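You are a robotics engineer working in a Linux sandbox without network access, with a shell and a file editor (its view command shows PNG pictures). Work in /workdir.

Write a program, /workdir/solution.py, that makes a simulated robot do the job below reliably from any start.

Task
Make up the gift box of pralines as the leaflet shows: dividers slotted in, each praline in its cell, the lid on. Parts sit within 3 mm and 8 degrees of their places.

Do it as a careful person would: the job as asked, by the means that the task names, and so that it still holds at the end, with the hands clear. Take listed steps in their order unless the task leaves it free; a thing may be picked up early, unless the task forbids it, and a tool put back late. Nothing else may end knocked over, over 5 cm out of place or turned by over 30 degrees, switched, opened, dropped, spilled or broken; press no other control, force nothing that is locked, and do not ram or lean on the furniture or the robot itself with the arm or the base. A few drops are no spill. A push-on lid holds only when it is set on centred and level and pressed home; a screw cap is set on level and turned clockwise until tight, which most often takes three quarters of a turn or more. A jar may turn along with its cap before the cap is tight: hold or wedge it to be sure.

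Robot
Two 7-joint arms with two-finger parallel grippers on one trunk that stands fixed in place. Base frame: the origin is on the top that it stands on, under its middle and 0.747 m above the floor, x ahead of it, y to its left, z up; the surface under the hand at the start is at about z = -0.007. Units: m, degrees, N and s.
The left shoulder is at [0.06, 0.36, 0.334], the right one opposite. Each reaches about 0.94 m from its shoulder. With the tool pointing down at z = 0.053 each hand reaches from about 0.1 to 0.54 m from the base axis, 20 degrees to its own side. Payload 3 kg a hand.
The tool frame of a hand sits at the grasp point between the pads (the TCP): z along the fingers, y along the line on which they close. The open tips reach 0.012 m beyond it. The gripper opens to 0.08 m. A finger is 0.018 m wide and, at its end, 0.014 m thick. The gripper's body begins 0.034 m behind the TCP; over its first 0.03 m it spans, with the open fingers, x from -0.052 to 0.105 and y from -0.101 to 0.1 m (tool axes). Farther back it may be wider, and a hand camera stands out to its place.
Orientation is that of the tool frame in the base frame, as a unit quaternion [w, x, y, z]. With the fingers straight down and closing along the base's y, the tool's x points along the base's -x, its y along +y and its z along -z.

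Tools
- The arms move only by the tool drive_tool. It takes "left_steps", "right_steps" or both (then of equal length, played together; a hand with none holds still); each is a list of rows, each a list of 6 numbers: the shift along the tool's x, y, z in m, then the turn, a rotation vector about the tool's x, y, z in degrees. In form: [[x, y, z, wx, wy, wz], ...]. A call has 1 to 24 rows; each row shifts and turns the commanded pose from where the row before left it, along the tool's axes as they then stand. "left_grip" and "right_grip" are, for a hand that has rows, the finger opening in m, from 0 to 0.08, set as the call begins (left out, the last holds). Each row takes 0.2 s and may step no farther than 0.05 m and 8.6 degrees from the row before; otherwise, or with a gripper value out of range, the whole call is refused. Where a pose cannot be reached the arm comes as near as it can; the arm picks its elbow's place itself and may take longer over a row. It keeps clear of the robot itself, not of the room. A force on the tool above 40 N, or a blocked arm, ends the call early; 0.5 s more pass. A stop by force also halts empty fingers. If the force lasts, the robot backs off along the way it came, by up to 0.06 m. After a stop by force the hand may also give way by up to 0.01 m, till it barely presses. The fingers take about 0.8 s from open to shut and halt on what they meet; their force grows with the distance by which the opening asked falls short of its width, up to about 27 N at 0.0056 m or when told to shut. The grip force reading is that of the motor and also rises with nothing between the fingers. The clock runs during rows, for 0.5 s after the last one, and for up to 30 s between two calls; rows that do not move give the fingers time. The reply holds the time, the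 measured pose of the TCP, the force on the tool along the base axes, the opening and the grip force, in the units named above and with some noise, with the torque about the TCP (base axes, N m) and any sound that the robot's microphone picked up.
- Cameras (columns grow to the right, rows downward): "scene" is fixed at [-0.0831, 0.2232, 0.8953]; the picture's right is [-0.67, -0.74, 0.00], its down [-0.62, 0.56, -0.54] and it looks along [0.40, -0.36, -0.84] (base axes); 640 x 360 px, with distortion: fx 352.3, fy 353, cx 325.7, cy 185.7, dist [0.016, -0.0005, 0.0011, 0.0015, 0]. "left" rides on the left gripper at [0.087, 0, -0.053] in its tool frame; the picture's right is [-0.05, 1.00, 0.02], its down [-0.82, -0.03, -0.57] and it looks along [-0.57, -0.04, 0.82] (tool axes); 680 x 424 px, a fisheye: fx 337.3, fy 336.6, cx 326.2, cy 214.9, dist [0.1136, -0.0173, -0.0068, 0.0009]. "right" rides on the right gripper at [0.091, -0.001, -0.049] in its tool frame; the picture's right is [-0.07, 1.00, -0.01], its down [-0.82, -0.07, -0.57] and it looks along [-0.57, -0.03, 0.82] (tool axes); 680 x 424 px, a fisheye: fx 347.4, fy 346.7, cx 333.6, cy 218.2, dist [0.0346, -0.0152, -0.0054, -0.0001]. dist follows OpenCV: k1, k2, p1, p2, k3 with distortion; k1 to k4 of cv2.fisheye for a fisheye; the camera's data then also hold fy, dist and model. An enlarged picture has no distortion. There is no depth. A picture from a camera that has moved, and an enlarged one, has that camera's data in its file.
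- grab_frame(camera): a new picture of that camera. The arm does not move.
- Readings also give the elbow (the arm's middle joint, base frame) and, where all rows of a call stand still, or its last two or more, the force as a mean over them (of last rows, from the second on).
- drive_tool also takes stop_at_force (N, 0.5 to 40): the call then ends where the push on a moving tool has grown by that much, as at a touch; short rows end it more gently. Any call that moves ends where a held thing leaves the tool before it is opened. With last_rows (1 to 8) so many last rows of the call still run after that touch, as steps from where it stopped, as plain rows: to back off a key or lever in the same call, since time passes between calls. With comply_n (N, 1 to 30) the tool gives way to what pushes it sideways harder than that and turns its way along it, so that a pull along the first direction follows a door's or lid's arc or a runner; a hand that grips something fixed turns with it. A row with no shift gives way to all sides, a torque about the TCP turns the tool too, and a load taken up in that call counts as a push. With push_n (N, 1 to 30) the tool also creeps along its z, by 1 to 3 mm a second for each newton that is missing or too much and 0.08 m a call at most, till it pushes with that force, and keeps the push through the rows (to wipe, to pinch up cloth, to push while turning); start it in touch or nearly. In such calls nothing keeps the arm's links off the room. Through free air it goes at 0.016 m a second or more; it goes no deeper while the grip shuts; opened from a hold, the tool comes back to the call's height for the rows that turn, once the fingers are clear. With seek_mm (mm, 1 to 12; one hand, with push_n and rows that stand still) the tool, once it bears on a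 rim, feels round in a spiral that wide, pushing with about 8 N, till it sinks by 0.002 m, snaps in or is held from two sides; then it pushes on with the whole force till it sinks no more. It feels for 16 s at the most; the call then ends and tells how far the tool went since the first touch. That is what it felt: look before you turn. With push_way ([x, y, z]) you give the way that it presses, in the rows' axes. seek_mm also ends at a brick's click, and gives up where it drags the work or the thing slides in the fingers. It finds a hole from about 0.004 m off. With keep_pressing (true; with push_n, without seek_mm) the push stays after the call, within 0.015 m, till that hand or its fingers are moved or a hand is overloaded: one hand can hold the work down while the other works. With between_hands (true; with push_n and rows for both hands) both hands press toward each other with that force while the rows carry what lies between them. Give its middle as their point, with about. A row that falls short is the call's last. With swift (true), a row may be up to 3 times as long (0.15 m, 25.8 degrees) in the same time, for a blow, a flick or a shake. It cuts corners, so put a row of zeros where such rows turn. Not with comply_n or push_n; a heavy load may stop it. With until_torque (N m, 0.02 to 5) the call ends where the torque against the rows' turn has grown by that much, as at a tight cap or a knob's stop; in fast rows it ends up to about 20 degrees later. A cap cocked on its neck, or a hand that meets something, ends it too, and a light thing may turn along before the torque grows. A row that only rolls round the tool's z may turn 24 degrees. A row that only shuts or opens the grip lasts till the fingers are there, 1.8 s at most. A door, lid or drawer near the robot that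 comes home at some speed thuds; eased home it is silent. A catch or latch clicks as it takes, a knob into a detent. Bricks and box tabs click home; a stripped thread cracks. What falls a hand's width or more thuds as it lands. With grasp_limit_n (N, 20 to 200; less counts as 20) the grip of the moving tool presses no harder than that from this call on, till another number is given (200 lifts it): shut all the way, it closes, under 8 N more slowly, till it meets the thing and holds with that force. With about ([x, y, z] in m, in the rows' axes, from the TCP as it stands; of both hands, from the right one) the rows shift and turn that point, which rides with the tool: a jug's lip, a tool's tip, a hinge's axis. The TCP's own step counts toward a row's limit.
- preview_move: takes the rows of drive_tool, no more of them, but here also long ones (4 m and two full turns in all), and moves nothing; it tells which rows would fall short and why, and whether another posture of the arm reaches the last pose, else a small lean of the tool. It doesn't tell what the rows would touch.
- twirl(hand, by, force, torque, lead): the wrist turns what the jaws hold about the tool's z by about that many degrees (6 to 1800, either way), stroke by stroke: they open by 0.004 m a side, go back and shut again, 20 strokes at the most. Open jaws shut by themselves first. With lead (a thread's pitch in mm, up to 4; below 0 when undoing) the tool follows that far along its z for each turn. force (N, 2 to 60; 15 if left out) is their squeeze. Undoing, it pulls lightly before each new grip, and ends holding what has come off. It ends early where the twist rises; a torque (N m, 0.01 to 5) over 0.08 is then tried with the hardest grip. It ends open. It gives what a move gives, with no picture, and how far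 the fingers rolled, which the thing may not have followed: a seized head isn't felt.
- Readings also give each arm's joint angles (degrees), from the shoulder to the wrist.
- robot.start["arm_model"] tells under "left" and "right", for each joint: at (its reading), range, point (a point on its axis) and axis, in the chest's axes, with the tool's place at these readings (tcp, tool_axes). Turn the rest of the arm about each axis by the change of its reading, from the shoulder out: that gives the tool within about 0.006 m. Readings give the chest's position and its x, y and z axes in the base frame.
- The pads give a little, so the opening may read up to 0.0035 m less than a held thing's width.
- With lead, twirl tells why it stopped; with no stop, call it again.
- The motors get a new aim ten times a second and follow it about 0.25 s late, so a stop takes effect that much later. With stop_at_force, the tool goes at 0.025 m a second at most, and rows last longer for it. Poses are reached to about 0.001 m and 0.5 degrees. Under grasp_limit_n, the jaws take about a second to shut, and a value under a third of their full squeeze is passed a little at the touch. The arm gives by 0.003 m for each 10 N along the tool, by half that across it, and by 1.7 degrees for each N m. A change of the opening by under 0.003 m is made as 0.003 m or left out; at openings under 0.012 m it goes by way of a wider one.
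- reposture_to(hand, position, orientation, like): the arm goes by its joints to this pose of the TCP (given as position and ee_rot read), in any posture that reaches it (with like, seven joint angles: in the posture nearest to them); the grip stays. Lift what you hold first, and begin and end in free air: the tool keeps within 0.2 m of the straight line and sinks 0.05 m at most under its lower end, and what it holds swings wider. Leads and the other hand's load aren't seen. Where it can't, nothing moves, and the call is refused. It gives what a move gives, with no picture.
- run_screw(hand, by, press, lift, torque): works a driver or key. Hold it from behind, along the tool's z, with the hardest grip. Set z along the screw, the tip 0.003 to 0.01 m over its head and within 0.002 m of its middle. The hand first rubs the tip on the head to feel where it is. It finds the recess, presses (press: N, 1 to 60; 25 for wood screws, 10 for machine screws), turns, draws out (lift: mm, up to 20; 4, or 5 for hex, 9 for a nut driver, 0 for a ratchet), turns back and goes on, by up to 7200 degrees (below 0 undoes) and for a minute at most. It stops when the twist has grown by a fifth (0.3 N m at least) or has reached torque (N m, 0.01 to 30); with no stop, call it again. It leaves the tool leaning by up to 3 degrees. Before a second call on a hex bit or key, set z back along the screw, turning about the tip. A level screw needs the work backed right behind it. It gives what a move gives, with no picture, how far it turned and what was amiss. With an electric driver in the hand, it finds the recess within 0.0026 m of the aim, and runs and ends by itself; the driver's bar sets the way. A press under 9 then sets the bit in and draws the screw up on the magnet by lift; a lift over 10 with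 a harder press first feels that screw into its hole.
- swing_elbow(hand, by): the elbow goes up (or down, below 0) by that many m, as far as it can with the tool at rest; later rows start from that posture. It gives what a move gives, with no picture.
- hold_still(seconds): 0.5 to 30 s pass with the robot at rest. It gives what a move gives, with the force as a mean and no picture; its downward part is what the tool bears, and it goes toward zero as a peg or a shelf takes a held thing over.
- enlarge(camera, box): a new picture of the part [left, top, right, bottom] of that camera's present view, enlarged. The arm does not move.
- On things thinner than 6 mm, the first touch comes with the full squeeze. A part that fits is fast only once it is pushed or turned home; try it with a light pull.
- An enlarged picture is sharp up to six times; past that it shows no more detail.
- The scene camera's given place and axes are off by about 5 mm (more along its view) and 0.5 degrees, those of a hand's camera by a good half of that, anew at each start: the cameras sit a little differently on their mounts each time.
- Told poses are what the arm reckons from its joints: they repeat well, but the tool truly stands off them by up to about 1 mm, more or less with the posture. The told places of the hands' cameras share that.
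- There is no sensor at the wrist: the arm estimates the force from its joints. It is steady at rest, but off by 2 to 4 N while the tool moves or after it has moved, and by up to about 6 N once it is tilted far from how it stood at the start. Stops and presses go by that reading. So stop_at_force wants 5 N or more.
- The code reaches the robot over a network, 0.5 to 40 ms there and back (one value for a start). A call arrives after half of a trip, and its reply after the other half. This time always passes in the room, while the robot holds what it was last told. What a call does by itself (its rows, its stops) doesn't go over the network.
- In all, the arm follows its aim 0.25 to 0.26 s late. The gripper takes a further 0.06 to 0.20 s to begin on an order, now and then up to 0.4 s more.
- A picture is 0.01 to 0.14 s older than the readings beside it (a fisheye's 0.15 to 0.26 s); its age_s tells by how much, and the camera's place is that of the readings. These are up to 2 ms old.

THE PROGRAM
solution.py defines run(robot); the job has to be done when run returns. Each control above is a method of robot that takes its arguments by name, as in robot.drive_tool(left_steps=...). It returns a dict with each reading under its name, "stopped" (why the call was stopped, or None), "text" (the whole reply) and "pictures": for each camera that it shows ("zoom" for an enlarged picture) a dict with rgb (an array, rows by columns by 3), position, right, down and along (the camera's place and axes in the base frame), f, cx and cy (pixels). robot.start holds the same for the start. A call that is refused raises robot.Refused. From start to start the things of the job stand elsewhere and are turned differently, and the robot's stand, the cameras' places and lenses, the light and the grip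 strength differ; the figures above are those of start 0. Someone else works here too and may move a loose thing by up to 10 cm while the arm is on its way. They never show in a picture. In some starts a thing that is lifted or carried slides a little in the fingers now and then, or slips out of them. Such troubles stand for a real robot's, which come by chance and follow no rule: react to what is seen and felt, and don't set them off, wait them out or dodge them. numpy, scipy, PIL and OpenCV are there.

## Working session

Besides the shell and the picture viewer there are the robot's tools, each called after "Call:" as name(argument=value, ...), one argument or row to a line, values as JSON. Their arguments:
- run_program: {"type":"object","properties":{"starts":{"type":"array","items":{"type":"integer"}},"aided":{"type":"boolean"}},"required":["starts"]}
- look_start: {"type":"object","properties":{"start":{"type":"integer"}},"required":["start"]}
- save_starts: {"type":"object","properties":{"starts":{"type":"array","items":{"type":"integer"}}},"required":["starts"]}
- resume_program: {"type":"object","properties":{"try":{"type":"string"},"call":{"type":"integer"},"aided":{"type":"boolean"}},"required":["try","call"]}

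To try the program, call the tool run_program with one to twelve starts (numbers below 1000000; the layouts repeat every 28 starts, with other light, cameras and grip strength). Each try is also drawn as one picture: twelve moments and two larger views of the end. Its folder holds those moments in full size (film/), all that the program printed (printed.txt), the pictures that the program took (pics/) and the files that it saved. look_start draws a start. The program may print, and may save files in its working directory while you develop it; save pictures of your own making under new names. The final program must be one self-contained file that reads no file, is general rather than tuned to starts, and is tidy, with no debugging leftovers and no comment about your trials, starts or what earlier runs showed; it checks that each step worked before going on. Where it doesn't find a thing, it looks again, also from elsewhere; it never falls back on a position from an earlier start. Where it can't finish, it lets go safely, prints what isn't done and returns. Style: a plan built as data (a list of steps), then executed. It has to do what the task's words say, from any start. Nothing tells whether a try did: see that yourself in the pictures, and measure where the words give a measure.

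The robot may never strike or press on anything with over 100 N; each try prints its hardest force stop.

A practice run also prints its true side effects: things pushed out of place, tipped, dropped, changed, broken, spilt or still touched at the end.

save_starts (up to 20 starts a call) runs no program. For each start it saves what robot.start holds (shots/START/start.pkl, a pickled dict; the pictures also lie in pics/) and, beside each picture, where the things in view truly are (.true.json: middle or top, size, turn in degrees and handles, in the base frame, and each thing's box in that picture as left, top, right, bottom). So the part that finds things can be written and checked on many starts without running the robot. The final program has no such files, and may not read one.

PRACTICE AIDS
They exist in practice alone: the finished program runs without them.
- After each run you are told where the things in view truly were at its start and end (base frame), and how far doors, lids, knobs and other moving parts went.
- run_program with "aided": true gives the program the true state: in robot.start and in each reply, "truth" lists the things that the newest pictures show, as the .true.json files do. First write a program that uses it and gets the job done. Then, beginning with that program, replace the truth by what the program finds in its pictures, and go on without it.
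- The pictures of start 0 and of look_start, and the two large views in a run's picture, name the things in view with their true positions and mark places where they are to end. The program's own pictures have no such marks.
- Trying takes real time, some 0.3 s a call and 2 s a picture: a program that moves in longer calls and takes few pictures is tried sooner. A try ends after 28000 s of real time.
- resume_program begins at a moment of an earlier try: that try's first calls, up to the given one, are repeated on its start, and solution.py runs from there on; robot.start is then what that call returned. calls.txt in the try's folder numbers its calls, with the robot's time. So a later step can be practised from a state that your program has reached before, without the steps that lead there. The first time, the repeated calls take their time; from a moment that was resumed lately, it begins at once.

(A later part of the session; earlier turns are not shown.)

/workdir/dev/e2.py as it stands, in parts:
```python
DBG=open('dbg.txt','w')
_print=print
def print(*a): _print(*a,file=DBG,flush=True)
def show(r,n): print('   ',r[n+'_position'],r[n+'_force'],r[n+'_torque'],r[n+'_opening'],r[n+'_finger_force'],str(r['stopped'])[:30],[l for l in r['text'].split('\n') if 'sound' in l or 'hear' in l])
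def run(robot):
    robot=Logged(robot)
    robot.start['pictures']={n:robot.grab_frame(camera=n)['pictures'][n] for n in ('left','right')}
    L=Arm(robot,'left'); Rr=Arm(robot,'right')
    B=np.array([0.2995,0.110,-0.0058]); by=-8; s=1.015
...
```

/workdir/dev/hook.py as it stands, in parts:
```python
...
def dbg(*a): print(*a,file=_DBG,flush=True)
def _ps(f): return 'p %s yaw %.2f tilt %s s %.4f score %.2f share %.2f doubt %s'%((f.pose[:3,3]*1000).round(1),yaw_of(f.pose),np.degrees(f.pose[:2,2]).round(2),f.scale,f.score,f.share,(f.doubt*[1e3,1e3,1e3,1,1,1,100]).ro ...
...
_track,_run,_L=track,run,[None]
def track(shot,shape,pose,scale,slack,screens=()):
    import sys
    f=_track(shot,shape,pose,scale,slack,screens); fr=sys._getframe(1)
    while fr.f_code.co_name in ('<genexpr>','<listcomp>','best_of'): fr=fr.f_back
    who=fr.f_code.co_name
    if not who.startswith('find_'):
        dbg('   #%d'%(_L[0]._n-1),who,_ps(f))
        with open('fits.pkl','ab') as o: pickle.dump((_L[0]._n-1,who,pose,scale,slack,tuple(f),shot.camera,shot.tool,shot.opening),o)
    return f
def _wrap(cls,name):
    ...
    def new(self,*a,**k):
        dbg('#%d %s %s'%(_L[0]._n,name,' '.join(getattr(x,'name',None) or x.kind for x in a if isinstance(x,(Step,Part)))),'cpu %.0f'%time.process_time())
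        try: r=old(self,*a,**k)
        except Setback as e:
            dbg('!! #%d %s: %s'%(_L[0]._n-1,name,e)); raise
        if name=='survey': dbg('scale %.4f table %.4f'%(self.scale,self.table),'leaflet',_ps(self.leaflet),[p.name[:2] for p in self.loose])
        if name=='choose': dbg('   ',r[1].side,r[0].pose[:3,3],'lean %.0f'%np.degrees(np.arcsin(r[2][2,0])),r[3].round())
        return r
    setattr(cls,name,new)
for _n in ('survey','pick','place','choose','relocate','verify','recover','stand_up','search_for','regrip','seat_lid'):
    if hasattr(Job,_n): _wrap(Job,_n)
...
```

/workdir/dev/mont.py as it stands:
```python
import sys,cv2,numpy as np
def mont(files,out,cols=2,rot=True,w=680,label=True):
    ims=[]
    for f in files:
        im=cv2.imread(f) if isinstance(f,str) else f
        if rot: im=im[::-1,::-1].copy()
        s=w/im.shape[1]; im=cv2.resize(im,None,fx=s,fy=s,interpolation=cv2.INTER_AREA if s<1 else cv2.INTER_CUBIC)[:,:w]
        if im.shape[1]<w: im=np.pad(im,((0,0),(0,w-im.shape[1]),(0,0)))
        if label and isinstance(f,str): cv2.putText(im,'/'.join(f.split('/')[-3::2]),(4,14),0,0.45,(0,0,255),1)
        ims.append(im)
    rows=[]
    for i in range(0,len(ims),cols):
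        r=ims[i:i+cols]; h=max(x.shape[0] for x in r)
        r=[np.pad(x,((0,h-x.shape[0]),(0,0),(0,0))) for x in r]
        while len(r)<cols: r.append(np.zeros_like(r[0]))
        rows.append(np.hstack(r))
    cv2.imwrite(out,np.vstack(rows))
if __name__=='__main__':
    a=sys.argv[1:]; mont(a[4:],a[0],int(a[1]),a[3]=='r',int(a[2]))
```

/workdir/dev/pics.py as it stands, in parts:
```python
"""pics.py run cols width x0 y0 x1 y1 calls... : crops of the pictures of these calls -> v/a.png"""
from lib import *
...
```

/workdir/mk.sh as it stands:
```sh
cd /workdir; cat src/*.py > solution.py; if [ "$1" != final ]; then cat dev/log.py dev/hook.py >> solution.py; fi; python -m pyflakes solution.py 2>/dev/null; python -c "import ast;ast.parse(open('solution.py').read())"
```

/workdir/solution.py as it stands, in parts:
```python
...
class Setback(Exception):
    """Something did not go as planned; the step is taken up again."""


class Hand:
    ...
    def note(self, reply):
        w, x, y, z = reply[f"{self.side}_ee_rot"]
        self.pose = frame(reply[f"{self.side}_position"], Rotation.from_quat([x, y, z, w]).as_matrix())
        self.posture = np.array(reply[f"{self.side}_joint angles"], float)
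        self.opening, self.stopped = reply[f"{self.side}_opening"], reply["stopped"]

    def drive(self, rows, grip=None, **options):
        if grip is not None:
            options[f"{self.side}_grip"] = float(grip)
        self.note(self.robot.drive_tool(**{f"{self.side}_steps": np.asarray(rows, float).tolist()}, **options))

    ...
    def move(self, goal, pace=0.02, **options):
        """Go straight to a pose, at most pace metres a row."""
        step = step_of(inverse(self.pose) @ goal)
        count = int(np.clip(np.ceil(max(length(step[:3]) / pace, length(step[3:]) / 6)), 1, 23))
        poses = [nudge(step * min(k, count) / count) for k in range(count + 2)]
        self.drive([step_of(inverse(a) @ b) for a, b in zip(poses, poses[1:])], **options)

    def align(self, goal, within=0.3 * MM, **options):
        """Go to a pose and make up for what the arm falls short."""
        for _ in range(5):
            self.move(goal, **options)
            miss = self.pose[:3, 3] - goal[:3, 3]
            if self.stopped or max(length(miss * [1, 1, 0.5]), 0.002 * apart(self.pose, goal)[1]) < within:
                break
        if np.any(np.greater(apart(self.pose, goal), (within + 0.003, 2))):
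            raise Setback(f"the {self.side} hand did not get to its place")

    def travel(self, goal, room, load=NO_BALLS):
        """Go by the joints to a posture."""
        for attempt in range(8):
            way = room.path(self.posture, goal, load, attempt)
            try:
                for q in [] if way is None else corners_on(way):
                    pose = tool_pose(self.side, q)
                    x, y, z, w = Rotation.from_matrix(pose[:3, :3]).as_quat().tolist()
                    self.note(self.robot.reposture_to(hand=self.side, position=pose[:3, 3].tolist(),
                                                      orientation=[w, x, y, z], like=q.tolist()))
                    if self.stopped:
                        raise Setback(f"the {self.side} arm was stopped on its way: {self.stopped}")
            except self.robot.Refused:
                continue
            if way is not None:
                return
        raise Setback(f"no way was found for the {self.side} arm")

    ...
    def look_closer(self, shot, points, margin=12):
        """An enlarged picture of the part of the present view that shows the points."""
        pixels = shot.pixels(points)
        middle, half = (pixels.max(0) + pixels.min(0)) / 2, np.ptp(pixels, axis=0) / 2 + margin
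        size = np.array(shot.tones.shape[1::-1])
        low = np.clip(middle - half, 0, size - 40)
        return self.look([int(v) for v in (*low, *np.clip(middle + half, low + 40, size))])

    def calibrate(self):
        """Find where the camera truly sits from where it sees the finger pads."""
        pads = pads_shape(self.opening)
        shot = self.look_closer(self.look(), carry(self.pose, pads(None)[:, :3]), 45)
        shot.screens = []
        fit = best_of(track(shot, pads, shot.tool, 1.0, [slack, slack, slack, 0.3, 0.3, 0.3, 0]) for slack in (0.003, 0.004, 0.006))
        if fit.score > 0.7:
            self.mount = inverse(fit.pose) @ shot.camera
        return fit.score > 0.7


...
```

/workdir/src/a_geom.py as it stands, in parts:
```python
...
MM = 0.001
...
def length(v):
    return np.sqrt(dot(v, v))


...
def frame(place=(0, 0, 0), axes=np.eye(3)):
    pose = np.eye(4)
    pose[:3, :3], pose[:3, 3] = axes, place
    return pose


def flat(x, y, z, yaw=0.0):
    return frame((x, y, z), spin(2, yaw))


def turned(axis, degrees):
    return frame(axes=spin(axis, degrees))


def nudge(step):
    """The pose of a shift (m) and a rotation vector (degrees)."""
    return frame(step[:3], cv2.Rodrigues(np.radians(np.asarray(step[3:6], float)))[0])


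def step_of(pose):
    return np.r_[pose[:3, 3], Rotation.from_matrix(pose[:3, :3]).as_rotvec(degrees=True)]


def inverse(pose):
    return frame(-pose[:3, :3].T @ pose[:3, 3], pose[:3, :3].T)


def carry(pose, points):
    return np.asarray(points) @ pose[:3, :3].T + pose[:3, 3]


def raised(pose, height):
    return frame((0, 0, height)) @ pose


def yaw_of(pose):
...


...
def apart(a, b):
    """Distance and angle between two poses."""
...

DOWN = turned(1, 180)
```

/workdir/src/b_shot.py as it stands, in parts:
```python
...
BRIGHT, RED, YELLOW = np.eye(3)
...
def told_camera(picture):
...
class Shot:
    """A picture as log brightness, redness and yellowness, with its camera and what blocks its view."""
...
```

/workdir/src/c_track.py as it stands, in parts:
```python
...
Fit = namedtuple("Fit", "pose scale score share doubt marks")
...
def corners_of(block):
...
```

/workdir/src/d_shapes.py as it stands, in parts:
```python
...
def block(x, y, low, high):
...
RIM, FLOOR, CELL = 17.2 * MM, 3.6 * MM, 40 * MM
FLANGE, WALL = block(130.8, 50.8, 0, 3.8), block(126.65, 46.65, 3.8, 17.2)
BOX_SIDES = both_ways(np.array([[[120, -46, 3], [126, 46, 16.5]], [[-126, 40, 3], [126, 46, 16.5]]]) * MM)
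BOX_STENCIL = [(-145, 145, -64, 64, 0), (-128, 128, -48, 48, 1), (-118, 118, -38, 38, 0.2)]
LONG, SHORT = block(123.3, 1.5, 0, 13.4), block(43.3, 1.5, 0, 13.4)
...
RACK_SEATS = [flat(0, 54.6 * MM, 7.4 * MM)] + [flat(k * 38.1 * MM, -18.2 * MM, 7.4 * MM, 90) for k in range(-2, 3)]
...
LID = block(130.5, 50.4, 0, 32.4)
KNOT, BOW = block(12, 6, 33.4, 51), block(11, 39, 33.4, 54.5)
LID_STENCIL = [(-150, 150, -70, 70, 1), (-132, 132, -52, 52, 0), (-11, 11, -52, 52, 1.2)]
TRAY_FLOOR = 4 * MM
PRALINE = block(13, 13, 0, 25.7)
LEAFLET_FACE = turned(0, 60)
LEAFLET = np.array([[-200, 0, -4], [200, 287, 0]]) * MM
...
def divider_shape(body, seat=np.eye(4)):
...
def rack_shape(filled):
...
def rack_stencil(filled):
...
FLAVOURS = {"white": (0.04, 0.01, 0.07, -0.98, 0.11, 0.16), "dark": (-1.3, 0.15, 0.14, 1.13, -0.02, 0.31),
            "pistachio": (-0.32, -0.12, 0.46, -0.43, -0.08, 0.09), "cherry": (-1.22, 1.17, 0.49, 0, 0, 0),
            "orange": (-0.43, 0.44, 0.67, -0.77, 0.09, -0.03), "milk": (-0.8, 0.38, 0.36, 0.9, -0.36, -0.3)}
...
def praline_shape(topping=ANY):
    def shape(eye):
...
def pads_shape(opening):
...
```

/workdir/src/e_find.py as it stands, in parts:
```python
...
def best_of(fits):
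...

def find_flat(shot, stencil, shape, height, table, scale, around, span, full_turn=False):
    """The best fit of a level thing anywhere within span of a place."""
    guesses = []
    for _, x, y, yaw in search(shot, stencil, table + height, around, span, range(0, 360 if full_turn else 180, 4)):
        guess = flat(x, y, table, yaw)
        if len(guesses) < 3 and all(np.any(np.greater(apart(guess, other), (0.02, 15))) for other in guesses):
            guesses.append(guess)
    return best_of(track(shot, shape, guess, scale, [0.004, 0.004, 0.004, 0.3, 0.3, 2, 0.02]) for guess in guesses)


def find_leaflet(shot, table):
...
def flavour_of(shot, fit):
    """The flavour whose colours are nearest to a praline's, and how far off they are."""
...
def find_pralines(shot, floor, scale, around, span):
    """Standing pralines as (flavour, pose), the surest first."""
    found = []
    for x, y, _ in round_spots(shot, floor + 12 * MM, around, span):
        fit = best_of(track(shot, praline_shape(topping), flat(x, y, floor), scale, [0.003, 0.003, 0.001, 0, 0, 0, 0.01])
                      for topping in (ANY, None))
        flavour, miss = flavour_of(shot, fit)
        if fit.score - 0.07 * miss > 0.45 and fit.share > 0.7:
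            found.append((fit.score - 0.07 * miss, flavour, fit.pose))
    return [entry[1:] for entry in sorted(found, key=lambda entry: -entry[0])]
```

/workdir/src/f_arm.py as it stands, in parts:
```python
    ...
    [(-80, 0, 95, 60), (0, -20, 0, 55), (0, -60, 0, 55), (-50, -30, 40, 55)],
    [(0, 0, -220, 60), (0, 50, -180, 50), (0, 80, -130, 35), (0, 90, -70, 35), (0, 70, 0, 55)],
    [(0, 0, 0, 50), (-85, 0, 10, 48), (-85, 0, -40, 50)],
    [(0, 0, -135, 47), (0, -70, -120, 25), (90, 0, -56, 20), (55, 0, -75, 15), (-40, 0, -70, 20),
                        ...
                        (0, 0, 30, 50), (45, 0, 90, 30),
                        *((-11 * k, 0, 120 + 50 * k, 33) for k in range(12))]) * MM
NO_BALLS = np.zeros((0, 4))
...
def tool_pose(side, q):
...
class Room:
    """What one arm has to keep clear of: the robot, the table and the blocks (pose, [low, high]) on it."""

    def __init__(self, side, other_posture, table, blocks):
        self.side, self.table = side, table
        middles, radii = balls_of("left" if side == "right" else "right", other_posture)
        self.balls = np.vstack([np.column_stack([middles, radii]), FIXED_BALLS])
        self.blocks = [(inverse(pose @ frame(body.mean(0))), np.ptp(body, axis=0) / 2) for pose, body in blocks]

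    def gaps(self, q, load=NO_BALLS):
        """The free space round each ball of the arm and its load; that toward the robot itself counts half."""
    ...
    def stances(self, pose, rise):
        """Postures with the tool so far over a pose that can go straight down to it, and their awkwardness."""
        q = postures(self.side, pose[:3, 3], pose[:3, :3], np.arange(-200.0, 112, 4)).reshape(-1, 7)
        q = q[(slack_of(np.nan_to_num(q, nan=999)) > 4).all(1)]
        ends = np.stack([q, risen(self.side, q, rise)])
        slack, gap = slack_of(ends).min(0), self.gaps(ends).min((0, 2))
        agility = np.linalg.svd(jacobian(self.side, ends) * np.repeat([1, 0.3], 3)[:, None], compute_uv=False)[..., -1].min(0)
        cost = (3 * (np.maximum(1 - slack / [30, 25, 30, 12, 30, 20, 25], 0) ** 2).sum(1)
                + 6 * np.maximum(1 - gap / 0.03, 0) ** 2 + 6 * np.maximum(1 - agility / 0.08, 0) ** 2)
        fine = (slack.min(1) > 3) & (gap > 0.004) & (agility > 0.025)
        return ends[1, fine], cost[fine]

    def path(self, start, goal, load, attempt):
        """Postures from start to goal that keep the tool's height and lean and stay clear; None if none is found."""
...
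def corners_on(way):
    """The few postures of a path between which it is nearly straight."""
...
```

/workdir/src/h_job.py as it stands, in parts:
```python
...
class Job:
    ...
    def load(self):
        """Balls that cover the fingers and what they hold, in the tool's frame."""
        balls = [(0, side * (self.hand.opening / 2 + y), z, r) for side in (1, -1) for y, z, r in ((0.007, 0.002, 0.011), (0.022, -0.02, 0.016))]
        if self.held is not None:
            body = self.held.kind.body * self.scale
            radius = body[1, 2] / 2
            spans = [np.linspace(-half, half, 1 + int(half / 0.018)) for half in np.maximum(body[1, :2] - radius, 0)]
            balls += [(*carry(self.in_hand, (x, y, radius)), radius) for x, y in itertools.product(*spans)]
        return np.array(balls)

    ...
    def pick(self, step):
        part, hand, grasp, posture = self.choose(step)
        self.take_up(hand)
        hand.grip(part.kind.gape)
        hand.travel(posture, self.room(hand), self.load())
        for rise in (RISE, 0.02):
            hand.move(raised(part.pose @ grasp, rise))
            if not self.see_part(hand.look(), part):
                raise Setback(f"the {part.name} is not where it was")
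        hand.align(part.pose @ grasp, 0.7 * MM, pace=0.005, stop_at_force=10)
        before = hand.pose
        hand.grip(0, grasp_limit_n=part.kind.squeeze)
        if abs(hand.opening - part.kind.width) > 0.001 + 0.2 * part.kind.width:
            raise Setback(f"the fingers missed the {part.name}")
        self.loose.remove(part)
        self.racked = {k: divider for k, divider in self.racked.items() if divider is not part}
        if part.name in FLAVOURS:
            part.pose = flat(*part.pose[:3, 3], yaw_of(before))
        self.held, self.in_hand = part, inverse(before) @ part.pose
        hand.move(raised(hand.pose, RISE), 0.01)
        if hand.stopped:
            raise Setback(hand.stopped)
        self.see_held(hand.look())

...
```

```bash
cd /workdir
python - <<'EOF'
s=open('src/f_arm.py').read()
s=s.replace("(0, 70, 0, 55)],","(0, 70, 0, 85)],").replace("(-85, 0, -40, 50)]","(-85, 0, -40, 68)]")
s=s.replace("*((-11 * k, 0, 120 + 50 * k, 33) for k in range(12))","*((-11 * k - 8, 0, 120 + 50 * k, 30) for k in range(12))")
s=s.replace('''    def __init__(self, side, other_posture, table, blocks):
        self.side, self.table = side, table''','''    def __init__(self, side, other_posture, table, blocks, balked=()):
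        self.side, self.table, self.balked = side, table, balked''')
s=s.replace('''+ 6 * np.maximum(1 - agility / 0.08, 0) ** 2)
''','''+ 6 * np.maximum(1 - agility / 0.08, 0) ** 2
                + sum(12 * np.exp(-(length(ends[1] - posture) / 45) ** 2) for posture in self.balked))
''')
open('src/f_arm.py','w').write(s)
EOF
cat > src/g_hand.py <<'EOF'
# ---------------------------------------------------------------- driving a hand

class Setback(Exception):
    """Something did not go as planned; the step is taken up again."""


class Hand:
    def __init__(self, robot, side):
        self.robot, self.side = robot, side
        self.held = self.in_hand = None
        self.balked = []
        self.note(robot.start)
        self.told_mount = self.mount = inverse(self.pose) @ told_camera(self.picture())

    def note(self, reply):
        w, x, y, z = reply[f"{self.side}_ee_rot"]
        self.pose = frame(reply[f"{self.side}_position"], Rotation.from_quat([x, y, z, w]).as_matrix())
        self.posture = np.array(reply[f"{self.side}_joint angles"], float)
        self.opening, self.squeeze = reply[f"{self.side}_opening"], reply[f"{self.side}_finger_force"]
        self.stopped = reply["stopped"]

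    def drive(self, rows, grip=None, **options):
        if grip is not None:
            options[f"{self.side}_grip"] = float(np.clip(grip, 0, 0.08))
        self.note(self.robot.drive_tool(**{f"{self.side}_steps": np.asarray(rows, float).tolist()}, **options))

    def grip(self, opening, **options):
        self.drive(np.zeros((1, 6)), opening, **options)

    def pause(self):
        self.note(self.robot.hold_still(seconds=0.5))

    def pinch(self, width):
        """Close on something soft in small steps, as fast fingers would overshoot, until it is held lightly."""
        asked = self.opening
        for goal in width - np.array([2.7, 3.6, 4.5]) * MM:
            for k in range(max(round((asked - goal) / (3.5 * MM)), 2))[::-1]:
                asked = goal + k * 3.5 * MM
                self.grip(asked, grasp_limit_n=20)
            self.pause()
            if self.squeeze > 2.5:
                return

    def is_holding(self):
        return self.opening > 1.5 * MM and self.squeeze > 1.5

    def move(self, goal, pace=0.02, **options):
        """Go straight to a pose, at most pace metres a row; with stop_at_force, a touch may end it."""
        step = step_of(inverse(self.pose) @ goal)
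        count = int(np.ceil(max(length(step[:3]) / pace, length(step[3:]) / 6, 1)))
        poses = [nudge(step * min(k, count) / count) for k in range(count + 2)]
        rows = [step_of(inverse(a) @ b) for a, b in zip(poses, poses[1:])]
        self.drive(rows[:24], **options)
        if self.stopped:
            if "stop_at_force" not in options:
                raise Setback(self.stopped)
        elif count > 24:
            self.move(goal, 2 * pace, **options) if apart(self.pose, poses[0])[0] < 0 else None
        elif np.any(np.greater(apart(self.pose, goal), (0.004, 2.5))):
            self.balked.append(self.posture)
            raise Setback(f"the {self.side} hand did not get to its place")

    def align(self, goal, within, **options):
        """Go to a pose and make up for what the arm falls short."""
        for _ in range(5):
            self.move(goal, **options)
            miss = self.pose[:3, 3] - goal[:3, 3]
            if self.stopped or max(length(miss * [1, 1, 0.5]), 0.002 * apart(self.pose, goal)[1]) < within:
                return

    def travel(self, goal, room):
        """Go by the joints to a posture."""
        for attempt in range(6):
            way = room.path(self.posture, goal, self.load(), attempt)
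            try:
                for q in [] if way is None else corners_on(way):
                    pose = tool_pose(self.side, q)
                    x, y, z, w = Rotation.from_matrix(pose[:3, :3]).as_quat().tolist()
                    self.note(self.robot.reposture_to(hand=self.side, position=pose[:3, 3].tolist(),
                                                      orientation=[w, x, y, z], like=q.tolist()))
                    if self.stopped:
                        raise Setback(self.stopped)
            except self.robot.Refused:
                continue
            if way is not None:
                return
        self.balked.append(goal)
        raise Setback(f"no way was found for the {self.side} arm")

    def load(self):
        """Balls that cover the fingers and what they hold, in the tool's frame."""
        balls = [(0, side * (self.opening / 2 + y), z, radius)
                 for side in (1, -1) for y, z, radius in ((0.007, 0.002, 0.011), (0.022, -0.02, 0.016))]
        if self.held is not None:
            radius = self.held.body[1, 2] / 2
            spans = [np.linspace(-half, half, 1 + int(half / 0.018)) for half in np.maximum(self.held.body[1, :2] - radius, 0)]
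            balls += [(*carry(self.in_hand, (x, y, radius)), radius) for x, y in itertools.product(*spans)]
        return np.array(balls)

    def picture(self, window=None):
        if window is None:
            return self.robot.grab_frame(camera=self.side)["pictures"][self.side]
        return self.robot.enlarge(camera=self.side, box=window)["pictures"]["zoom"]

    def look(self, window=None):
        picture = self.picture(window)
        return Shot(picture, told_camera(picture) @ inverse(self.told_mount), self.mount, self.opening)

    def look_closer(self, shot, points, margin=12):
        """An enlarged picture of the part of the present view that shows the points."""
        pixels = shot.pixels(points)
        middle, half = (pixels.max(0) + pixels.min(0)) / 2, np.ptp(pixels, axis=0) / 2 + margin
        size = np.array(shot.tones.shape[1::-1])
        low = np.clip(middle - half, 0, size - 40)
        return self.look([int(v) for v in (*low, *np.clip(middle + half, low + 40, size))])

    def calibrate(self):
        """Find where the camera truly sits from where it sees the finger pads."""
        pads = pads_shape(self.opening)
        shot = self.look_closer(self.look(), carry(self.pose, pads(None)[:, :3]), 45)
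        shot.screens = []
        fit = best_of(track(shot, pads, shot.tool, 1.0, [slack, slack, slack, 0.3, 0.3, 0.3, 0]) for slack in (0.003, 0.004, 0.006))
        if fit.score > 0.7:
            self.mount = inverse(fit.pose) @ shot.camera


EOF
python - <<'EOF'
s=open('src/g_hand.py').read()
s=s.replace('''        count = int(np.ceil(max(length(step[:3]) / pace, length(step[3:]) / 6, 1)))''','''        count = int(np.clip(np.ceil(max(length(step[:3]) / pace, length(step[3:]) / 6)), 1, 23))''')
s=s.replace('''        rows = [step_of(inverse(a) @ b) for a, b in zip(poses, poses[1:])]
        self.drive(rows[:24], **options)
''','''        self.drive([step_of(inverse(a) @ b) for a, b in zip(poses, poses[1:])], **options)
''')
s=s.replace('''        elif count > 24:
            self.move(goal, 2 * pace, **options) if apart(self.pose, poses[0])[0] < 0 else None
''','')
open('src/g_hand.py','w').write(s)
EOF
cat > src/h_plan.py <<'EOF'
# ---------------------------------------------------------------- the plan

# holds: (place along the part, height of the finger tips) in mm; turns, seat_turns: the turns of the
# hand at which the part is taken and set down; gape, width: the opening before the grip and in it.
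Kind = namedtuple("Kind", "body shape holds turns seat_turns gape width")
KINDS = {
    "long divider": Kind(LONG, divider_shape(LONG), [(0, 4), (20, 4), (-20, 4)], (0, 180), (0, 180), 0.02, 0.003),
    "short divider": Kind(SHORT, divider_shape(SHORT), [(20, 4), (-20, 4), (25, 5), (-25, 5)], (0, 180), (0, 180), 0.02, 0.003),
    "lid": Kind(LID, lid_shape, [(0, 36)], (90, 270), (0, 180), 0.045, 0.023),
    **{flavour: Kind(PRALINE, praline_shape(np.sign(tones[3]) * BRIGHT if tones[3] else None), [(0, 13.8)],
                     range(0, 360, 20), (45, 135, 225, 315), 0.0335, 0.0249) for flavour, tones in FLAVOURS.items()}}

# The leaflet's view from above, and the order in which it has the pralines put in.
FROM_ABOVE = (("orange", "milk", "pistachio", "cherry", "white", "dark"),
              ("dark", "white", "cherry", "pistachio", "milk", "orange"))
FILLING_ORDER = ("white", "dark", "pistachio", "cherry", "orange", "milk")

Step = namedtuple("Step", "name seat")


def make_plan():
    """The steps in the leaflet's order; a seat is (x, y, z, yaw) in the box's frame."""
    return [Step("long divider", (0, 0, FLOOR, 0)),
            *(Step("short divider", (k * CELL, 0, FLOOR, 90)) for k in range(-2, 3)),
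            *(Step(flavour, ((row.index(flavour) - 2.5) * CELL, (0.5 - k) * CELL, FLOOR, 0))
              for flavour in FILLING_ORDER for k, row in enumerate(FROM_ABOVE)),
            Step("lid", (0, 0, FLANGE[1, 2], 0))]


EOF
rm src/h_job.py; cat > src/i_job.py <<'EOF'
# ---------------------------------------------------------------- keeping track of the work

HIGH, RISE = 0.38, 0.045
REST = np.array([-35.0, -25, 0, 140, 0, 65, -35])
LEANS = (0, 12, -10, 22, -18, 32, 42)
AHEAD, LEFT, RIGHT = (0.35, 0.08), (0.38, 0.36), (0.3, -0.25)
LOOKOUTS = (AHEAD, LEFT, RIGHT, (0.55, 0.2), (0.45, -0.4), (0.3, 0.55), (0.25, -0.5), (0.55, -0.1))


class Part:
    def __init__(self, name, pose, scale):
        self.name, self.kind, self.pose, self.body = name, KINDS[name], pose, KINDS[name].body * scale


def level(pose):
    return flat(*pose[:3, 3], yaw_of(pose))


class Bench:
    """The two hands, and where the things were last seen."""

    def __init__(self, robot):
        self.hands = [Hand(robot, side) for side in ("left", "right")]
        self.hand = self.hands[0]
        self.table, self.scale = 0.0, 1.0
        self.box = self.rack = self.leaflet = None
        self.tray = RIGHT
        self.loose, self.racked, self.done = [], dict.fromkeys(range(len(RACK_SEATS))), []

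    def sized(self, pose):
        return frame(pose[:3, 3] * self.scale, pose[:3, :3])

    def seat(self, step):
        return self.sized(flat(*step.seat))

    def other(self, hand):
        return self.hands[hand is self.hands[0]]

    def room(self, hand):
        blocks = [(part.pose, body) for part in self.loose for body in [part.body] + [BOW * self.scale] * (part.name == "lid")]
        if self.box is not None:
            blocks.append((self.box, block(131, 51, 0, 30) * self.scale))
            blocks += [(self.box @ self.seat(step), body * self.scale) for step in self.done if step.name == "lid" for body in (LID, BOW)]
        if self.leaflet is not None:
            blocks.append((self.leaflet.pose @ LEAFLET_FACE, LEAFLET * self.leaflet.scale * [1.02, 1.02, 4]))
        return Room(hand.side, self.other(hand).posture if hand is self.hand else REST, self.table, blocks, hand.balked)

    def take_up(self, hand):
        """Work with this hand from now on; the other one goes out of the way."""
        if hand is not self.hand:
            self.hand.travel(REST, self.room(self.hand))
            self.hand = hand

    def handiest(self, hand, poses, rise):
        """The awkwardness, the posture and the number of the pose that a hand gets over most easily."""
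        room, best = self.room(hand), (np.inf, None, None)
        for k, pose in enumerate(poses):
            q, cost = room.stances(pose, rise)
            cost = cost + length(q - hand.posture) / 100
            if cost.min(initial=np.inf) < best[0]:
                best = cost.min(), q[cost.argmin()], k
        return best

    def go_over(self, poses, rise):
        _, posture, k = self.handiest(self.hand, poses, rise)
        if posture is None:
            raise Setback(f"the {self.hand.side} hand does not reach the place")
        self.hand.travel(posture, self.room(self.hand))
        return k

    def view(self, place, distance):
        """A picture of a place from nearly straight above it, taken by an empty hand."""
        cameras = [flat(*place[:2], self.table, yaw) @ DOWN @ turned(1, lean) @ turned(2, 90) @ frame((0, 0.15 * distance, -distance))
                   for yaw in range(-90, 91, 30) for lean in (-3, -15)]
        options = [(*self.handiest(hand, [camera @ inverse(hand.mount) for camera in cameras], 0), hand)
                   for hand in self.hands if hand.held is None]
        _, posture, _, hand = min(options, key=lambda option: option[0] + (option[3] is not self.hand))
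        if posture is None:
            raise Setback("no camera gets over the place")
        self.take_up(hand)
        hand.travel(posture, self.room(hand))
        hand.grip(0.08)
        if hand.mount is hand.told_mount:
            hand.calibrate()
        shot = hand.look()
        if self.leaflet is not None:
            shot.screens.append((self.leaflet.pose @ LEAFLET_FACE, [LEAFLET * self.leaflet.scale]))
        return shot

    def views(self, *places):
        """Pictures from high up, first of the given places, then all over the table."""
        for place in dict.fromkeys([*(tuple(place[:2]) for place in places), *LOOKOUTS]):
            try:
                yield self.view(place, 0.45), place
            except Setback as setback:
                print(f"a view was left out: {setback}")

    def on_table(self, fit):
        return flat(*fit.pose[:2, 3], self.table, yaw_of(fit.pose))

    def survey(self):
        for hand in self.hands:
            hand.move(raised(hand.pose, max(HIGH - hand.pose[2, 3], 0)))
        self.take_up(self.other(self.hand))
        fits = []
        for shot, _ in itertools.islice(self.views((0.45, -0.2), (0.45, 0.1)), 4):
            fits.append(find_leaflet(shot, self.table - 0.005))
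            if is_good(fits[-1], 0.52):
                break
        self.leaflet = best_of(fits)
        self.find_box()
        self.find_dividers()
        self.find_lid()
        self.find_pralines()

    def find_box(self):
        """Find the box; the first time, two views of it also give the things' scale and the table's height."""
        for shot, place in self.views(AHEAD if self.box is None else self.box[:2, 3]):
            fit = find_flat(shot, BOX_STENCIL, box_outline, 0.012, self.table, self.scale, place, 0.25)
            if not is_good(fit, 0.35):
                continue
            heights = []
            for distance in (0.45, 0.22)[self.box is not None:]:
                shot = self.view(fit.pose[:2, 3], distance)
                shot = self.hand.look_closer(shot, carry(fit.pose, corners_of(FLANGE) * fit.scale))
                fit = track(shot, box_shape, level(fit.pose), fit.scale, [0.004, 0.004, 0.01, 0.4, 0.4, 1, 0])
                heights.append((shot.eye[2], (shot.eye[2] - fit.pose[2, 3]) / fit.scale))
            if not is_good(fit, 0.45):
                continue
            if self.box is None:
                self.scale, self.table = np.polyfit(*np.transpose(heights)[::-1], 1)
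            about_face = self.box is not None and self.box[:3, 0] @ fit.pose[:3, 0] < 0
            self.box = self.on_table(fit) @ turned(2, 180 * about_face)
            return
        raise Setback("the box was not found")

    def find_dividers(self):
        seats = list(self.racked)
        for shot, place in self.views(LEFT if self.rack is None else self.rack[:2, 3]):
            fit = find_flat(shot, rack_stencil(seats), rack_shape(seats), 0.014, self.table, self.scale, place, 0.3, True)
            if is_good(fit, 0.42):
                self.loose = [part for part in self.loose if "divider" not in part.name]
                self.rack = self.on_table(fit)
                self.racked = {k: Part("short divider" if k else "long divider", self.rack @ self.sized(RACK_SEATS[k]), self.scale) for k in seats}
                self.loose += self.racked.values()
                return
        raise Setback("the dividers were not found")

    def find_lid(self):
        for shot, place in self.views(*[part.pose[:2, 3] for part in self.loose if part.name == "lid"], LEFT):
            fit = find_flat(shot, LID_STENCIL, lid_shape, 0.03, self.table, self.scale, place, 0.33)
            if is_good(fit, 0.7):
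                self.loose = [part for part in self.loose if part.name != "lid"] + [Part("lid", self.on_table(fit), self.scale)]
                return
        raise Setback("the lid was not found")

    def find_pralines(self):
        wanted = {flavour: 2 - [step.name for step in self.done].count(flavour) for flavour in FLAVOURS}
        found = []
        for shot, place in self.views(self.tray, np.add(self.tray, (0.08, -0.08))):
            shot.screens.append((self.box, [block(127, 47, 0, 31) * self.scale]))
            found += find_pralines(shot, self.table + TRAY_FLOOR, self.scale, place, 0.33)
            pralines = []
            for _, flavour, pose in sorted(found, key=lambda entry: -entry[0]):
                if ([part.name for part in pralines].count(flavour) < wanted[flavour]
                        and all(apart(pose, part.pose)[0] > 0.018 for part in pralines)):
                    pralines.append(Part(flavour, pose, self.scale))
            self.loose = [part for part in self.loose if part.name not in FLAVOURS] + pralines
            if len(pralines) == sum(wanted.values()):
                self.tray = np.median([part.pose[:2, 3] for part in pralines], 0)
                return


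# ---------------------------------------------------------------- carrying the plan out

class Job(Bench):
    def hold(self, along, tips, lean):
        """The tool's pose in the frame of a part that it holds across its length."""
        tool = DOWN @ turned(1, lean) @ frame((0, 0, -6 * MM))
        lowest = carry(tool, np.array([[5, 0, 12.4], [9, 0, 9.5], [-5, 0, 12.4], [-9, 0, 9.5]]) * MM)[:, 2].min()
        return frame((along * MM * self.scale, 0, tips * MM * self.scale - lowest)) @ tool

    def finger_room(self, part, tool, others):
        """How far the open fingers stay from the pralines round a part."""
        middles = [pose[:3, 3] + [0, 0, 0.02] for pose in others if apart(pose, part.pose)[0] > 0.015]
        local = np.abs(carry(inverse(tool), np.reshape(middles, (-1, 3))))
        beyond = np.abs(local[:, :2] - [0, part.kind.gape * self.scale / 2 + 0.007]) - [0.009, 0.007]
        return length(np.maximum(beyond, 0)).min(initial=1) - 0.013 * self.scale

    def choose(self, step):
        """The handiest way to do a step: the part, the hand, its pose in the part's frame and its posture."""
        kind, seat = KINDS[step.name], self.box @ self.seat(step)
        pralines = [part.pose for part in self.loose if part.name in FLAVOURS]
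        options = sorted(((abs(lean) / 12 + 0.4 * k + 0.5 * (hand is not self.hand), hand, self.hold(*hold, lean))
                          for hand in self.hands for lean in LEANS for k, hold in enumerate(kind.holds)), key=lambda option: option[0])
        least, best = np.inf, None
        for penalty, hand, hold in options:
            if penalty + 1.5 > least:
                break
            room = self.room(hand)
            ends, end_cost = map(np.concatenate, zip(*(room.stances(seat @ turned(2, kind.turns[0] + turn) @ hold, RISE) for turn in kind.seat_turns)))
            if penalty + end_cost.min(initial=np.inf) + 1.5 >= least:
                continue
            for part, turn in itertools.product([part for part in self.loose if part.name == step.name], kind.turns):
                grasp = turned(2, turn) @ hold
                crowding = max(0.007 - self.finger_room(part, part.pose @ grasp, pralines), 0) / 0.002
                q, cost = room.stances(part.pose @ grasp, RISE)
                cost += penalty + crowding ** 2 + length(q - hand.posture) / 250 + (end_cost + length(q[:, None] - ends) / 120).min(1)
                if cost.min(initial=np.inf) < least:
                    least, best = cost.min(), (part, hand, grasp, q[cost.argmin()])
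        if best is None:
            raise Setback(f"no hand reaches both a {step.name} and its place")
        return best

    def see_part(self, shot, part):
        """Bring a loose part's pose up to date; False if it is not where it was."""
        if part in self.racked.values():
            fit = track(shot, rack_shape(list(self.racked)), self.rack, self.scale, [0.003, 0.003, 0.001, 0.3, 0.3, 1, 0])
            if fit.score < 0.45:
                return False
            self.rack = level(fit.pose)
            for k, divider in self.racked.items():
                divider.pose = level(fit.pose @ self.sized(RACK_SEATS[k]))
            return True
        fit = track(shot, part.kind.shape, part.pose, self.scale, [0.003, 0.003, 0.0007, 0.3, 0.3, 0 if part.name in FLAVOURS else 1, 0])
        if fit.score < 0.5 or part.name in FLAVOURS and flavour_of(shot, fit)[0] != part.name:
            return False
        part.pose = level(fit.pose)
        return True

    def see_held(self, shot):
        hand = self.hand
        fit = track(shot, hand.held.kind.shape, shot.tool @ hand.in_hand, self.scale, [0.001, 0.001, 0.0005, 0.5, 0.5, 0 if hand.held.name in FLAVOURS else 0.5, 0])
        if fit.score > 0.4:
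            hand.in_hand = inverse(shot.tool) @ fit.pose

    def contents(self, box):
        return [(box @ self.seat(step), [KINDS[step.name].body * self.scale]) for step in self.done]

    def see_box(self, shot, screen):
        fit = track(shot, box_shape, self.box, self.scale, [0.002, 0.002, 0.001, 0.3, 0.3, 1, 0], [*self.contents(self.box), screen])
        if fit.score < 0.45:
            raise Setback("the box is not where it was")
        self.box = level(fit.pose)
        return fit.pose

    def pick(self, step):
        part, hand, grasp, posture = self.choose(step)
        self.take_up(hand)
        hand.grip(part.kind.gape * self.scale)
        hand.travel(posture, self.room(hand))
        for rise in (RISE, 0.02):
            hand.move(raised(part.pose @ grasp, rise))
            if not self.see_part(hand.look(), part):
                raise Setback(f"the {part.name} is not where it was")
        hand.align(part.pose @ grasp, 0.7 * MM, pace=0.005, stop_at_force=7)
        if apart(hand.pose, part.pose @ grasp)[0] > 0.003:
            raise Setback(f"the fingers met something over the {part.name}")
        before = hand.pose
        if part.name in FLAVOURS:
            hand.pinch(part.kind.width * self.scale)
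            part.pose = flat(*part.pose[:3, 3], yaw_of(before))
        else:
            hand.grip(0, grasp_limit_n=200)
        if not hand.is_holding() or abs(hand.opening - part.kind.width) > 0.001 + 0.2 * part.kind.width:
            raise Setback(f"the fingers missed the {part.name}")
        self.loose.remove(part)
        self.racked = {k: divider for k, divider in self.racked.items() if divider is not part}
        hand.held, hand.in_hand = part, inverse(before) @ part.pose
        hand.move(raised(hand.pose, RISE), 0.01)
        self.see_held(hand.look())

    def place(self, step):
        hand, part = self.hand, self.hand.held
        seats = [self.seat(step) @ turned(2, turn) for turn in part.kind.seat_turns]
        seat = seats[self.go_over([self.box @ seat @ inverse(hand.in_hand) for seat in seats], RISE)]
        box = self.box
        clear = (RIM - FLOOR) * self.scale + 0.003
        for rise in (RISE, clear + 0.003):
            hand.move(raised(box @ seat @ inverse(hand.in_hand), rise), 0.01)
            shot = hand.look()
            self.see_held(shot)
            box = self.see_box(shot, (shot.tool @ hand.in_hand, [part.body]))
        goal = box @ seat @ inverse(hand.in_hand)
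        hand.align(raised(goal, clear), 0.7 * MM if step.name in FLAVOURS else 0.3 * MM)
        hand.move(raised(goal, 0 if step.name in FLAVOURS else -0.001), 0.003, stop_at_force=7)
        if not hand.is_holding():
            raise Setback(f"the {part.name} slipped out")
        if hand.pose[2, 3] - goal[2, 3] > 0.004:
            raise Setback(f"the {part.name} did not go down into its place")
        hand.grip(hand.opening + 0.01)
        hand.held = None
        hand.move(raised(hand.pose, RISE), 0.01)
        self.verify(step, seat)
        self.done.append(step)

    def verify(self, step, seat):
        shot, kind = self.hand.look(), KINDS[step.name]
        box = self.box if step.name == "lid" else self.see_box(shot, (self.box @ seat, [kind.body * self.scale]))
        track(shot, kind.shape, box @ seat, self.scale, [0.001, 0.001, 0.001, 0.5, 0.5, 0.5, 0], self.contents(box) + [(box, BOX_SIDES * self.scale)] * (step.name != "lid"))

    def recover(self, step):
        """Get the hand clear and look anew at what a step needs."""
        hand = self.hand
        hand.pause()
        if hand.held is not None and not hand.is_holding():
            hand.held = None
            raise RuntimeError("dropped")
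        if hand.held is None:
            hand.grip(hand.opening + 0.008)
        hand.move(raised(hand.pose, RISE), 0.01)
        self.find_box()
        if hand.held is None:
            (self.find_pralines if step.name in FLAVOURS else self.find_lid if step.name == "lid" else self.find_dividers)()

    def carry_out(self, step):
        for attempt in range(4):
            try:
                if attempt:
                    self.recover(step)
                holders = [hand for hand in self.hands if hand.held is not None]
                if holders:
                    self.take_up(holders[0])
                else:
                    self.pick(step)
                return self.place(step)
            except Setback as setback:
                print(f"{step.name}: {setback}")
        raise Setback("gave up")


def run(robot):
    job = Job(robot)
    job.survey()
    for step in make_plan():
        job.carry_out(step)
EOF
python - <<'EOF'
s=open('/workdir/src/e_find.py').read()
s=s.replace('''def find_flat(''','''def is_good(fit, score):
    return fit.score > score and fit.share > 0.6


def find_flat(''',1)
s=s.replace('"""Standing pralines as (flavour, pose), the surest first."""','"""Standing pralines as (sureness, flavour, pose)."""')
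s=s.replace("    return [entry[1:] for entry in sorted(found, key=lambda entry: -entry[0])]","    return found")
open('/workdir/src/e_find.py','w').write(s)
s=open('/workdir/dev/hook.py').read()
s=s.replace("if not who.startswith('find_'):","if not who.startswith('find_') or who=='find_box':")
s=s.replace("getattr(x,'name',None) or x.kind","x.name")
s=s.replace("'relocate','verify','recover','stand_up','search_for','regrip','seat_lid'","'recover','find_box','find_dividers','find_lid','find_pralines','stand_up','search_for','regrip','hand_over'")
s=s.replace("except Setback as e:\n        print('SETBACK',e)","except Exception as e:\n        _print('END:',repr(e)[:80]); dbg(traceback.format_exc())")
s+='''_print=print
def print(*a): dbg('PRINT #%d'%(_L[0]._n-1),*a)
_is_good=is_good
def is_good(fit,score):
    import sys
    dbg('   #%d'%(_L[0]._n-1),'good?',sys._getframe(1).f_code.co_name,_ps(fit)[:90] if fit.pose is not None else None); return _is_good(fit,score)
'''
open('/workdir/dev/hook.py','w').write(s)
EOF
sh mk.sh; cat dev/t_reach.py | head -30 | cut -c1-200; python -c "
import pickle; l=pickle.load(open('dev/layouts.pkl','rb')); print(type(l),len(l)); x=l[0]; print({k:(type(v).__name__,len(v) if hasattr(v,'__len__') else v) for k,v in x.items()})"
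```

```text
from lib import *
from multiprocessing import Pool
LY=pickle.load(open('dev/layouts.pkl','rb'))
PARK=np.array([-50,-25,0,130,0,70,-45.])
def sized(p,s): return frame(p[:3,3]*s,p[:3,:3])
def one(i):
    d=LY[i]; s=d['scale']
    pr=[r[4] for r in sorted(d['pralines'],key=lambda r:-r[2]-(r[0]!='?'))[:12]]
    bl=[(d['box'],block(131,51,0,30)*s),(d['rack'],block(124,66,0,21)*s),(d['lid'],LID*s),(d['lid'],BOW*s)]+[(p,PRALINE*s) for p in pr]
    if i!=13: bl.append((d['leaflet']@LEAFLET_FACE,LEAFLET*1.1))
    R={h:Room(h,PARK,d['z'],bl) for h in ('left','right')}
    def c(h,poses): return min([R[h].stances(p,.05)[1].min(initial=99) for p in poses])
    out=[]
    for tilts in ((0,),(0,12,-15,-30)):
        o=[]
        def best(pk,pl): 
            v={(h,t):c(h,[p@DOWN@turned(1,t) for p in pk])+c(h,[p@DOWN@turned(1,t) for p in pl]) for h in R for t in -np.array(tilts)}
            k=min(v,key=v.get); return v[k],k
        for k in range(6):
            offs=(-.02,.02) if k else (0,)
            slot=flat((k-3)*.04,0,.0036,90) if k else flat(0,0,.0036)
            o.append(min(best([d['rack']@sized(RACK_SEATS[k],s)@turned(2,a)@flat(x,0,.016) for a in (0,180)],[d['box']@sized(slot,s)@turned(2,a)@flat(x,0,.016) for a in (0,180)]) for x in offs))
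        lid=best([d['lid']@flat(0,0,.05,a) for a in (90,270)],[d['box']@flat(0,0,.055,a) for a in (90,270)])
        pk=[min(c('right',[p@flat(0,0,.027,a)@DOWN@turned(1,-t) for a in range(0,360,45)]) for t in tilts) for p in sorted(pr,key=lambda p:length(p[:3,3]-SHOULDER))[:2]]
        pl=[min(c('right',[d['box']@flat(x*s,y*s,.031,a)@DOWN@turned(1,-t) for a in range(45,360,90)]) for t in tilts) for x in (-.1,.1) for y in (-.02,.02)]
        out.append('div %4.1f %-13s lid %4.1f %s pick %4.1f cell %4.1f'%(max(o)[0],max(o)[1][0]+str(max(o)[1][1]),lid[0],lid[1][0][0],max(pk),max(pl)))
    return '%2d '%i+' | '.join(out)
if __name__=='__main__':
    print(tool_pose('right',PARK))
    for t in Pool(2).map(one,range(28)): print(t)
<class 'list'> 28
{'z': ('float', -0.007), 'scale': ('float', 1.0361904761904763), 'box': ('ndarray', 4), 'rack': ('ndarray', 4), 'lid': ('ndarray', 4), 'leaflet': ('ndarray', 4), 'pralines': ('list', 29)}
```

```bash
cd /workdir; cat > dev/t_dry.py <<'EOF'
"""kinematic dry run of the whole plan on the 28 layouts"""
from lib import *
import json
from multiprocessing import Pool
LY=pickle.load(open('dev/layouts.pkl','rb'))
def true_pralines(i):
    T,_=survey(i); out={}
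    for t in T:
        if t['name'].endswith(' praline'): out[(t['name'].split()[0],round(t['centre'][0],2),round(t['centre'][1],2))]=t['centre']
    res=[]
    for k,c in out.items():
        if all(length(np.subtract(c,o[1]))>.01 for o in res): res.append((k[0],c))
    for r in sorted(LY[i]['pralines'],key=lambda r:-r[2]):
        c=r[4][:3,3]
        if len(res)<12 and all(length(np.subtract(c,o[1])[:2])>.02 for o in res) and min(length(np.subtract(c,o[1])[:2]) for o in res)<.08:
            res.append(([f for f in FLAVOURS if [n for n,_ in res].count(f)<2][0],c))
    return res
class FH(Hand):
    def __init__(s,side): s.side=side; s.held=s.in_hand=None; s.balked=[]; s.posture=REST.copy(); s.opening=.03
    def travel(s,goal,room):
        for a in range(6):
            w=room.path(s.posture,goal,s.load(),a)
            if w is not None: s.posture=goal; STAT.append((a,len(list(corners_on(w))),room.gaps(goal)[:16].min())); return
        s.balked.append(goal); raise Setback('noway')
def one(i):
    global STAT; STAT=[]; t0=time.process_time()
    d=LY[i]; j=Job.__new__(Job); j.hands=[FH('left'),FH('right')]; j.hand=j.hands[1]; j.table,j.scale,j.box,j.rack=d['z'],d['scale'],d['box'],d['rack']; j.done=[]
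    j.leaflet=Fit(d['leaflet'],1.08,1,1,None,None) if i!=13 else None
    j.loose=[Part('short divider' if k else 'long divider',j.rack@j.sized(RACK_SEATS[k]),j.scale) for k in range(6)]+[Part('lid',d['lid'],j.scale)]+[Part(n,flat(c[0],c[1],j.table+.004),j.scale) for n,c in true_pralines(i)]
    out=[]
    for step in make_plan():
        try:
            part,h,g,q=j.choose(step); j.take_up(h); h.travel(q,j.room(h)); j.loose.remove(part)
            if part.name in FLAVOURS: g=turned(2,-yaw_of(g))@g
            h.held,h.in_hand=part,inverse(g)
            j.go_over([j.box@j.seat(step)@turned(2,t)@g for t in part.kind.seat_turns],RISE); h.held=None; j.done.append(step)
            out.append(h.side[0]+('%d'%round(-np.degrees(np.arcsin(-g[2,0])))).replace('0','',abs(g[2,0])<.01))
        except Setback as e: out.append('!'+str(e)[:8]); j.hand.held=None
    S=np.array(STAT)
    return '%2d %s | retry %d calls %d gap %.0f cpu %.0f'%(i,''.join(out),(S[:,0]>0).sum(),S[:,1].sum(),S[:,2].min()*1e3,time.process_time()-t0)
if __name__=='__main__':
    for t in Pool(2).map(one,[int(a) for a in sys.argv[1:]] or range(28)): print(t)
EOF
python dev/t_dry.py 2>&1 | head -c 3500
```

```text
multiprocessing.pool.RemoteTraceback: 
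"""
Traceback (most recent call last):
  File "/workdir/dev/t_dry.py", line 37, in one
    out.append(h.side[0]+('%d'%round(-np.degrees(np.arcsin(-g[2,0])))).replace('0','',abs(g[2,0])<.01))
                         ~~~~~~~~~~~~~~~~~~~~~~~~~~~~~~~~~~~~~~~~~~~~~~~~~~~~~^^^^^^^^^^^^^^^^^^^^^^^^
TypeError: 'numpy.bool' object cannot be interpreted as an integer
"""

The above exception was the direct cause of the following exception:

Traceback (most recent call last):
  File "/workdir/dev/t_dry.py", line 42, in <module>
    for t in Pool(2).map(one,[int(a) for a in sys.argv[1:]] or range(28)): print(t)
             ~~~~~~~~~~~^^^^^^^^^^^^^^^^^^^^^^^^^^^^^^^^^^^^^^^^^^^^^^^^^
TypeError: 'numpy.bool' object cannot be interpreted as an integer
```

```bash
cd /workdir; sed -i 's/,abs(g\[2,0\])<.01))/,int(abs(g[2,0])<.01)))/' dev/t_dry.py; python dev/t_dry.py 2>&1 | tail -c 3200
```

```text
 0 l12ll12ll12r-18r12r12r-10rrr32r12r22rl-18l-10r-10l | retry 0 calls 151 gap 11 cpu 27
 1 l12ll12l12l12l22ll22ll12r-10l12ll12r-10lr22ll | retry 1 calls 138 gap 19 cpu 24
 2 lllll12l-18llllll22l-10l22ll12ll22l | retry 0 calls 105 gap 21 cpu 20
 3 rrr22r12r22r22r12r12r-10r22r12r-10r12r12l-10rr22r22l | retry 2 calls 113 gap 8 cpu 32
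 4 !nowayl22l22l22l22l22l-10l32ll22ll22ll22l-10l22l-10l22l | retry 0 calls 107 gap 11 cpu 32
 5 rrrrr22r12r-18rl-10rrlr-10r-10rrrll | retry 4 calls 111 gap 6 cpu 21
 6 rr12rrr12r22r22r-10r12l22l22r12r22r32l32r12!nowayll | retry 4 calls 160 gap 19 cpu 42
 7 rrrrrrr12rlrrr12r12r12rr32r12r22r | retry 0 calls 106 gap 18 cpu 17
 8 r12r22l32l32l22l22rr-10rlr-10rrr12r12r-10r-10r12r-10 | retry 1 calls 134 gap 11 cpu 31
 9 rrrrrl22llllllll-18ll-10l-10l12l | retry 0 calls 94 gap 19 cpu 11
10 l12l22l22l12l12l22lrlr22l-18l22l-10l32l-10lll-18l | retry 0 calls 125 gap 22 cpu 28
11 l12ll12l12l22r-18rl22lrrr12rr-10r12rrll | retry 0 calls 106 gap 17 cpu 20
12 rrrrrr12rlll-18llrl-10ll22l!no hand !noway | retry 2 calls 104 gap 20 cpu 13
13 l12l22l-18llll-10r-18l-10r32r-10r22l32l32l-18l-10l12l-18r | retry 0 calls 174 gap 8 cpu 41
14 rrr-10l12l12l12l12l-10l-10l32rrrr12rlrr-10l12 | retry 0 calls 137 gap 16 cpu 20
15 l12ll22l22l-10l-10l12l12r-18lr-10r12rr-18ll22rr22l12 | retry 3 calls 152 gap 19 cpu 33
16 r12rrr12l12r-10r22rr22rr12r12rrrr-10rr22l | retry 0 calls 113 gap 19 cpu 21
17 rrr12r12r-10r22rr12rlrr12rrrr22rr!noway | retry 1 calls 100 gap 18 cpu 14
18 rrrr12r22r22ll12ll-10ll22l-10rl-10lr-10!no hand l | retry 3 calls 146 gap 9 cpu 24
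19 rrrrl-10l-10rr12lr22l12r32ll-10rr32rl-18l | retry 2 calls 156 gap 6 cpu 26
20 rrr-18r-10r-18r32r!nowayrr-10rr12rr-10l-10rrrl | retry 2 calls 130 gap 19 cpu 27
21 rrr12rr12r12r12l-10rr22r-10r12r22r32l12r22ll-18l | retry 1 calls 137 gap 4 cpu 29
22 rr12l12lr-10r-18r32r12r32r22r12r32r22r12r12l32r-10r32l | retry 0 calls 145 gap 21 cpu 31
23 rr12rrr12r22rrrr-10rrrrr12rlrr | retry 1 calls 81 gap 11 cpu 11
24 rrrr12rr12rr22rr22r-10r22rr12r-10rr12rr | retry 0 calls 112 gap 23 cpu 23
25 rrrrr-10l22lr12rr12rl-10rr12lrll-18!noway | retry 4 calls 145 gap 17 cpu 20
26 rrrrrr12rr22rr22r22l-18r12r32r12r22rr12r | retry 1 calls 102 gap 18 cpu 20
27 lllrrrrlr12r-10rr22l-10l22lr12l-10l22l | retry 3 calls 133 gap 19 cpu 21
```

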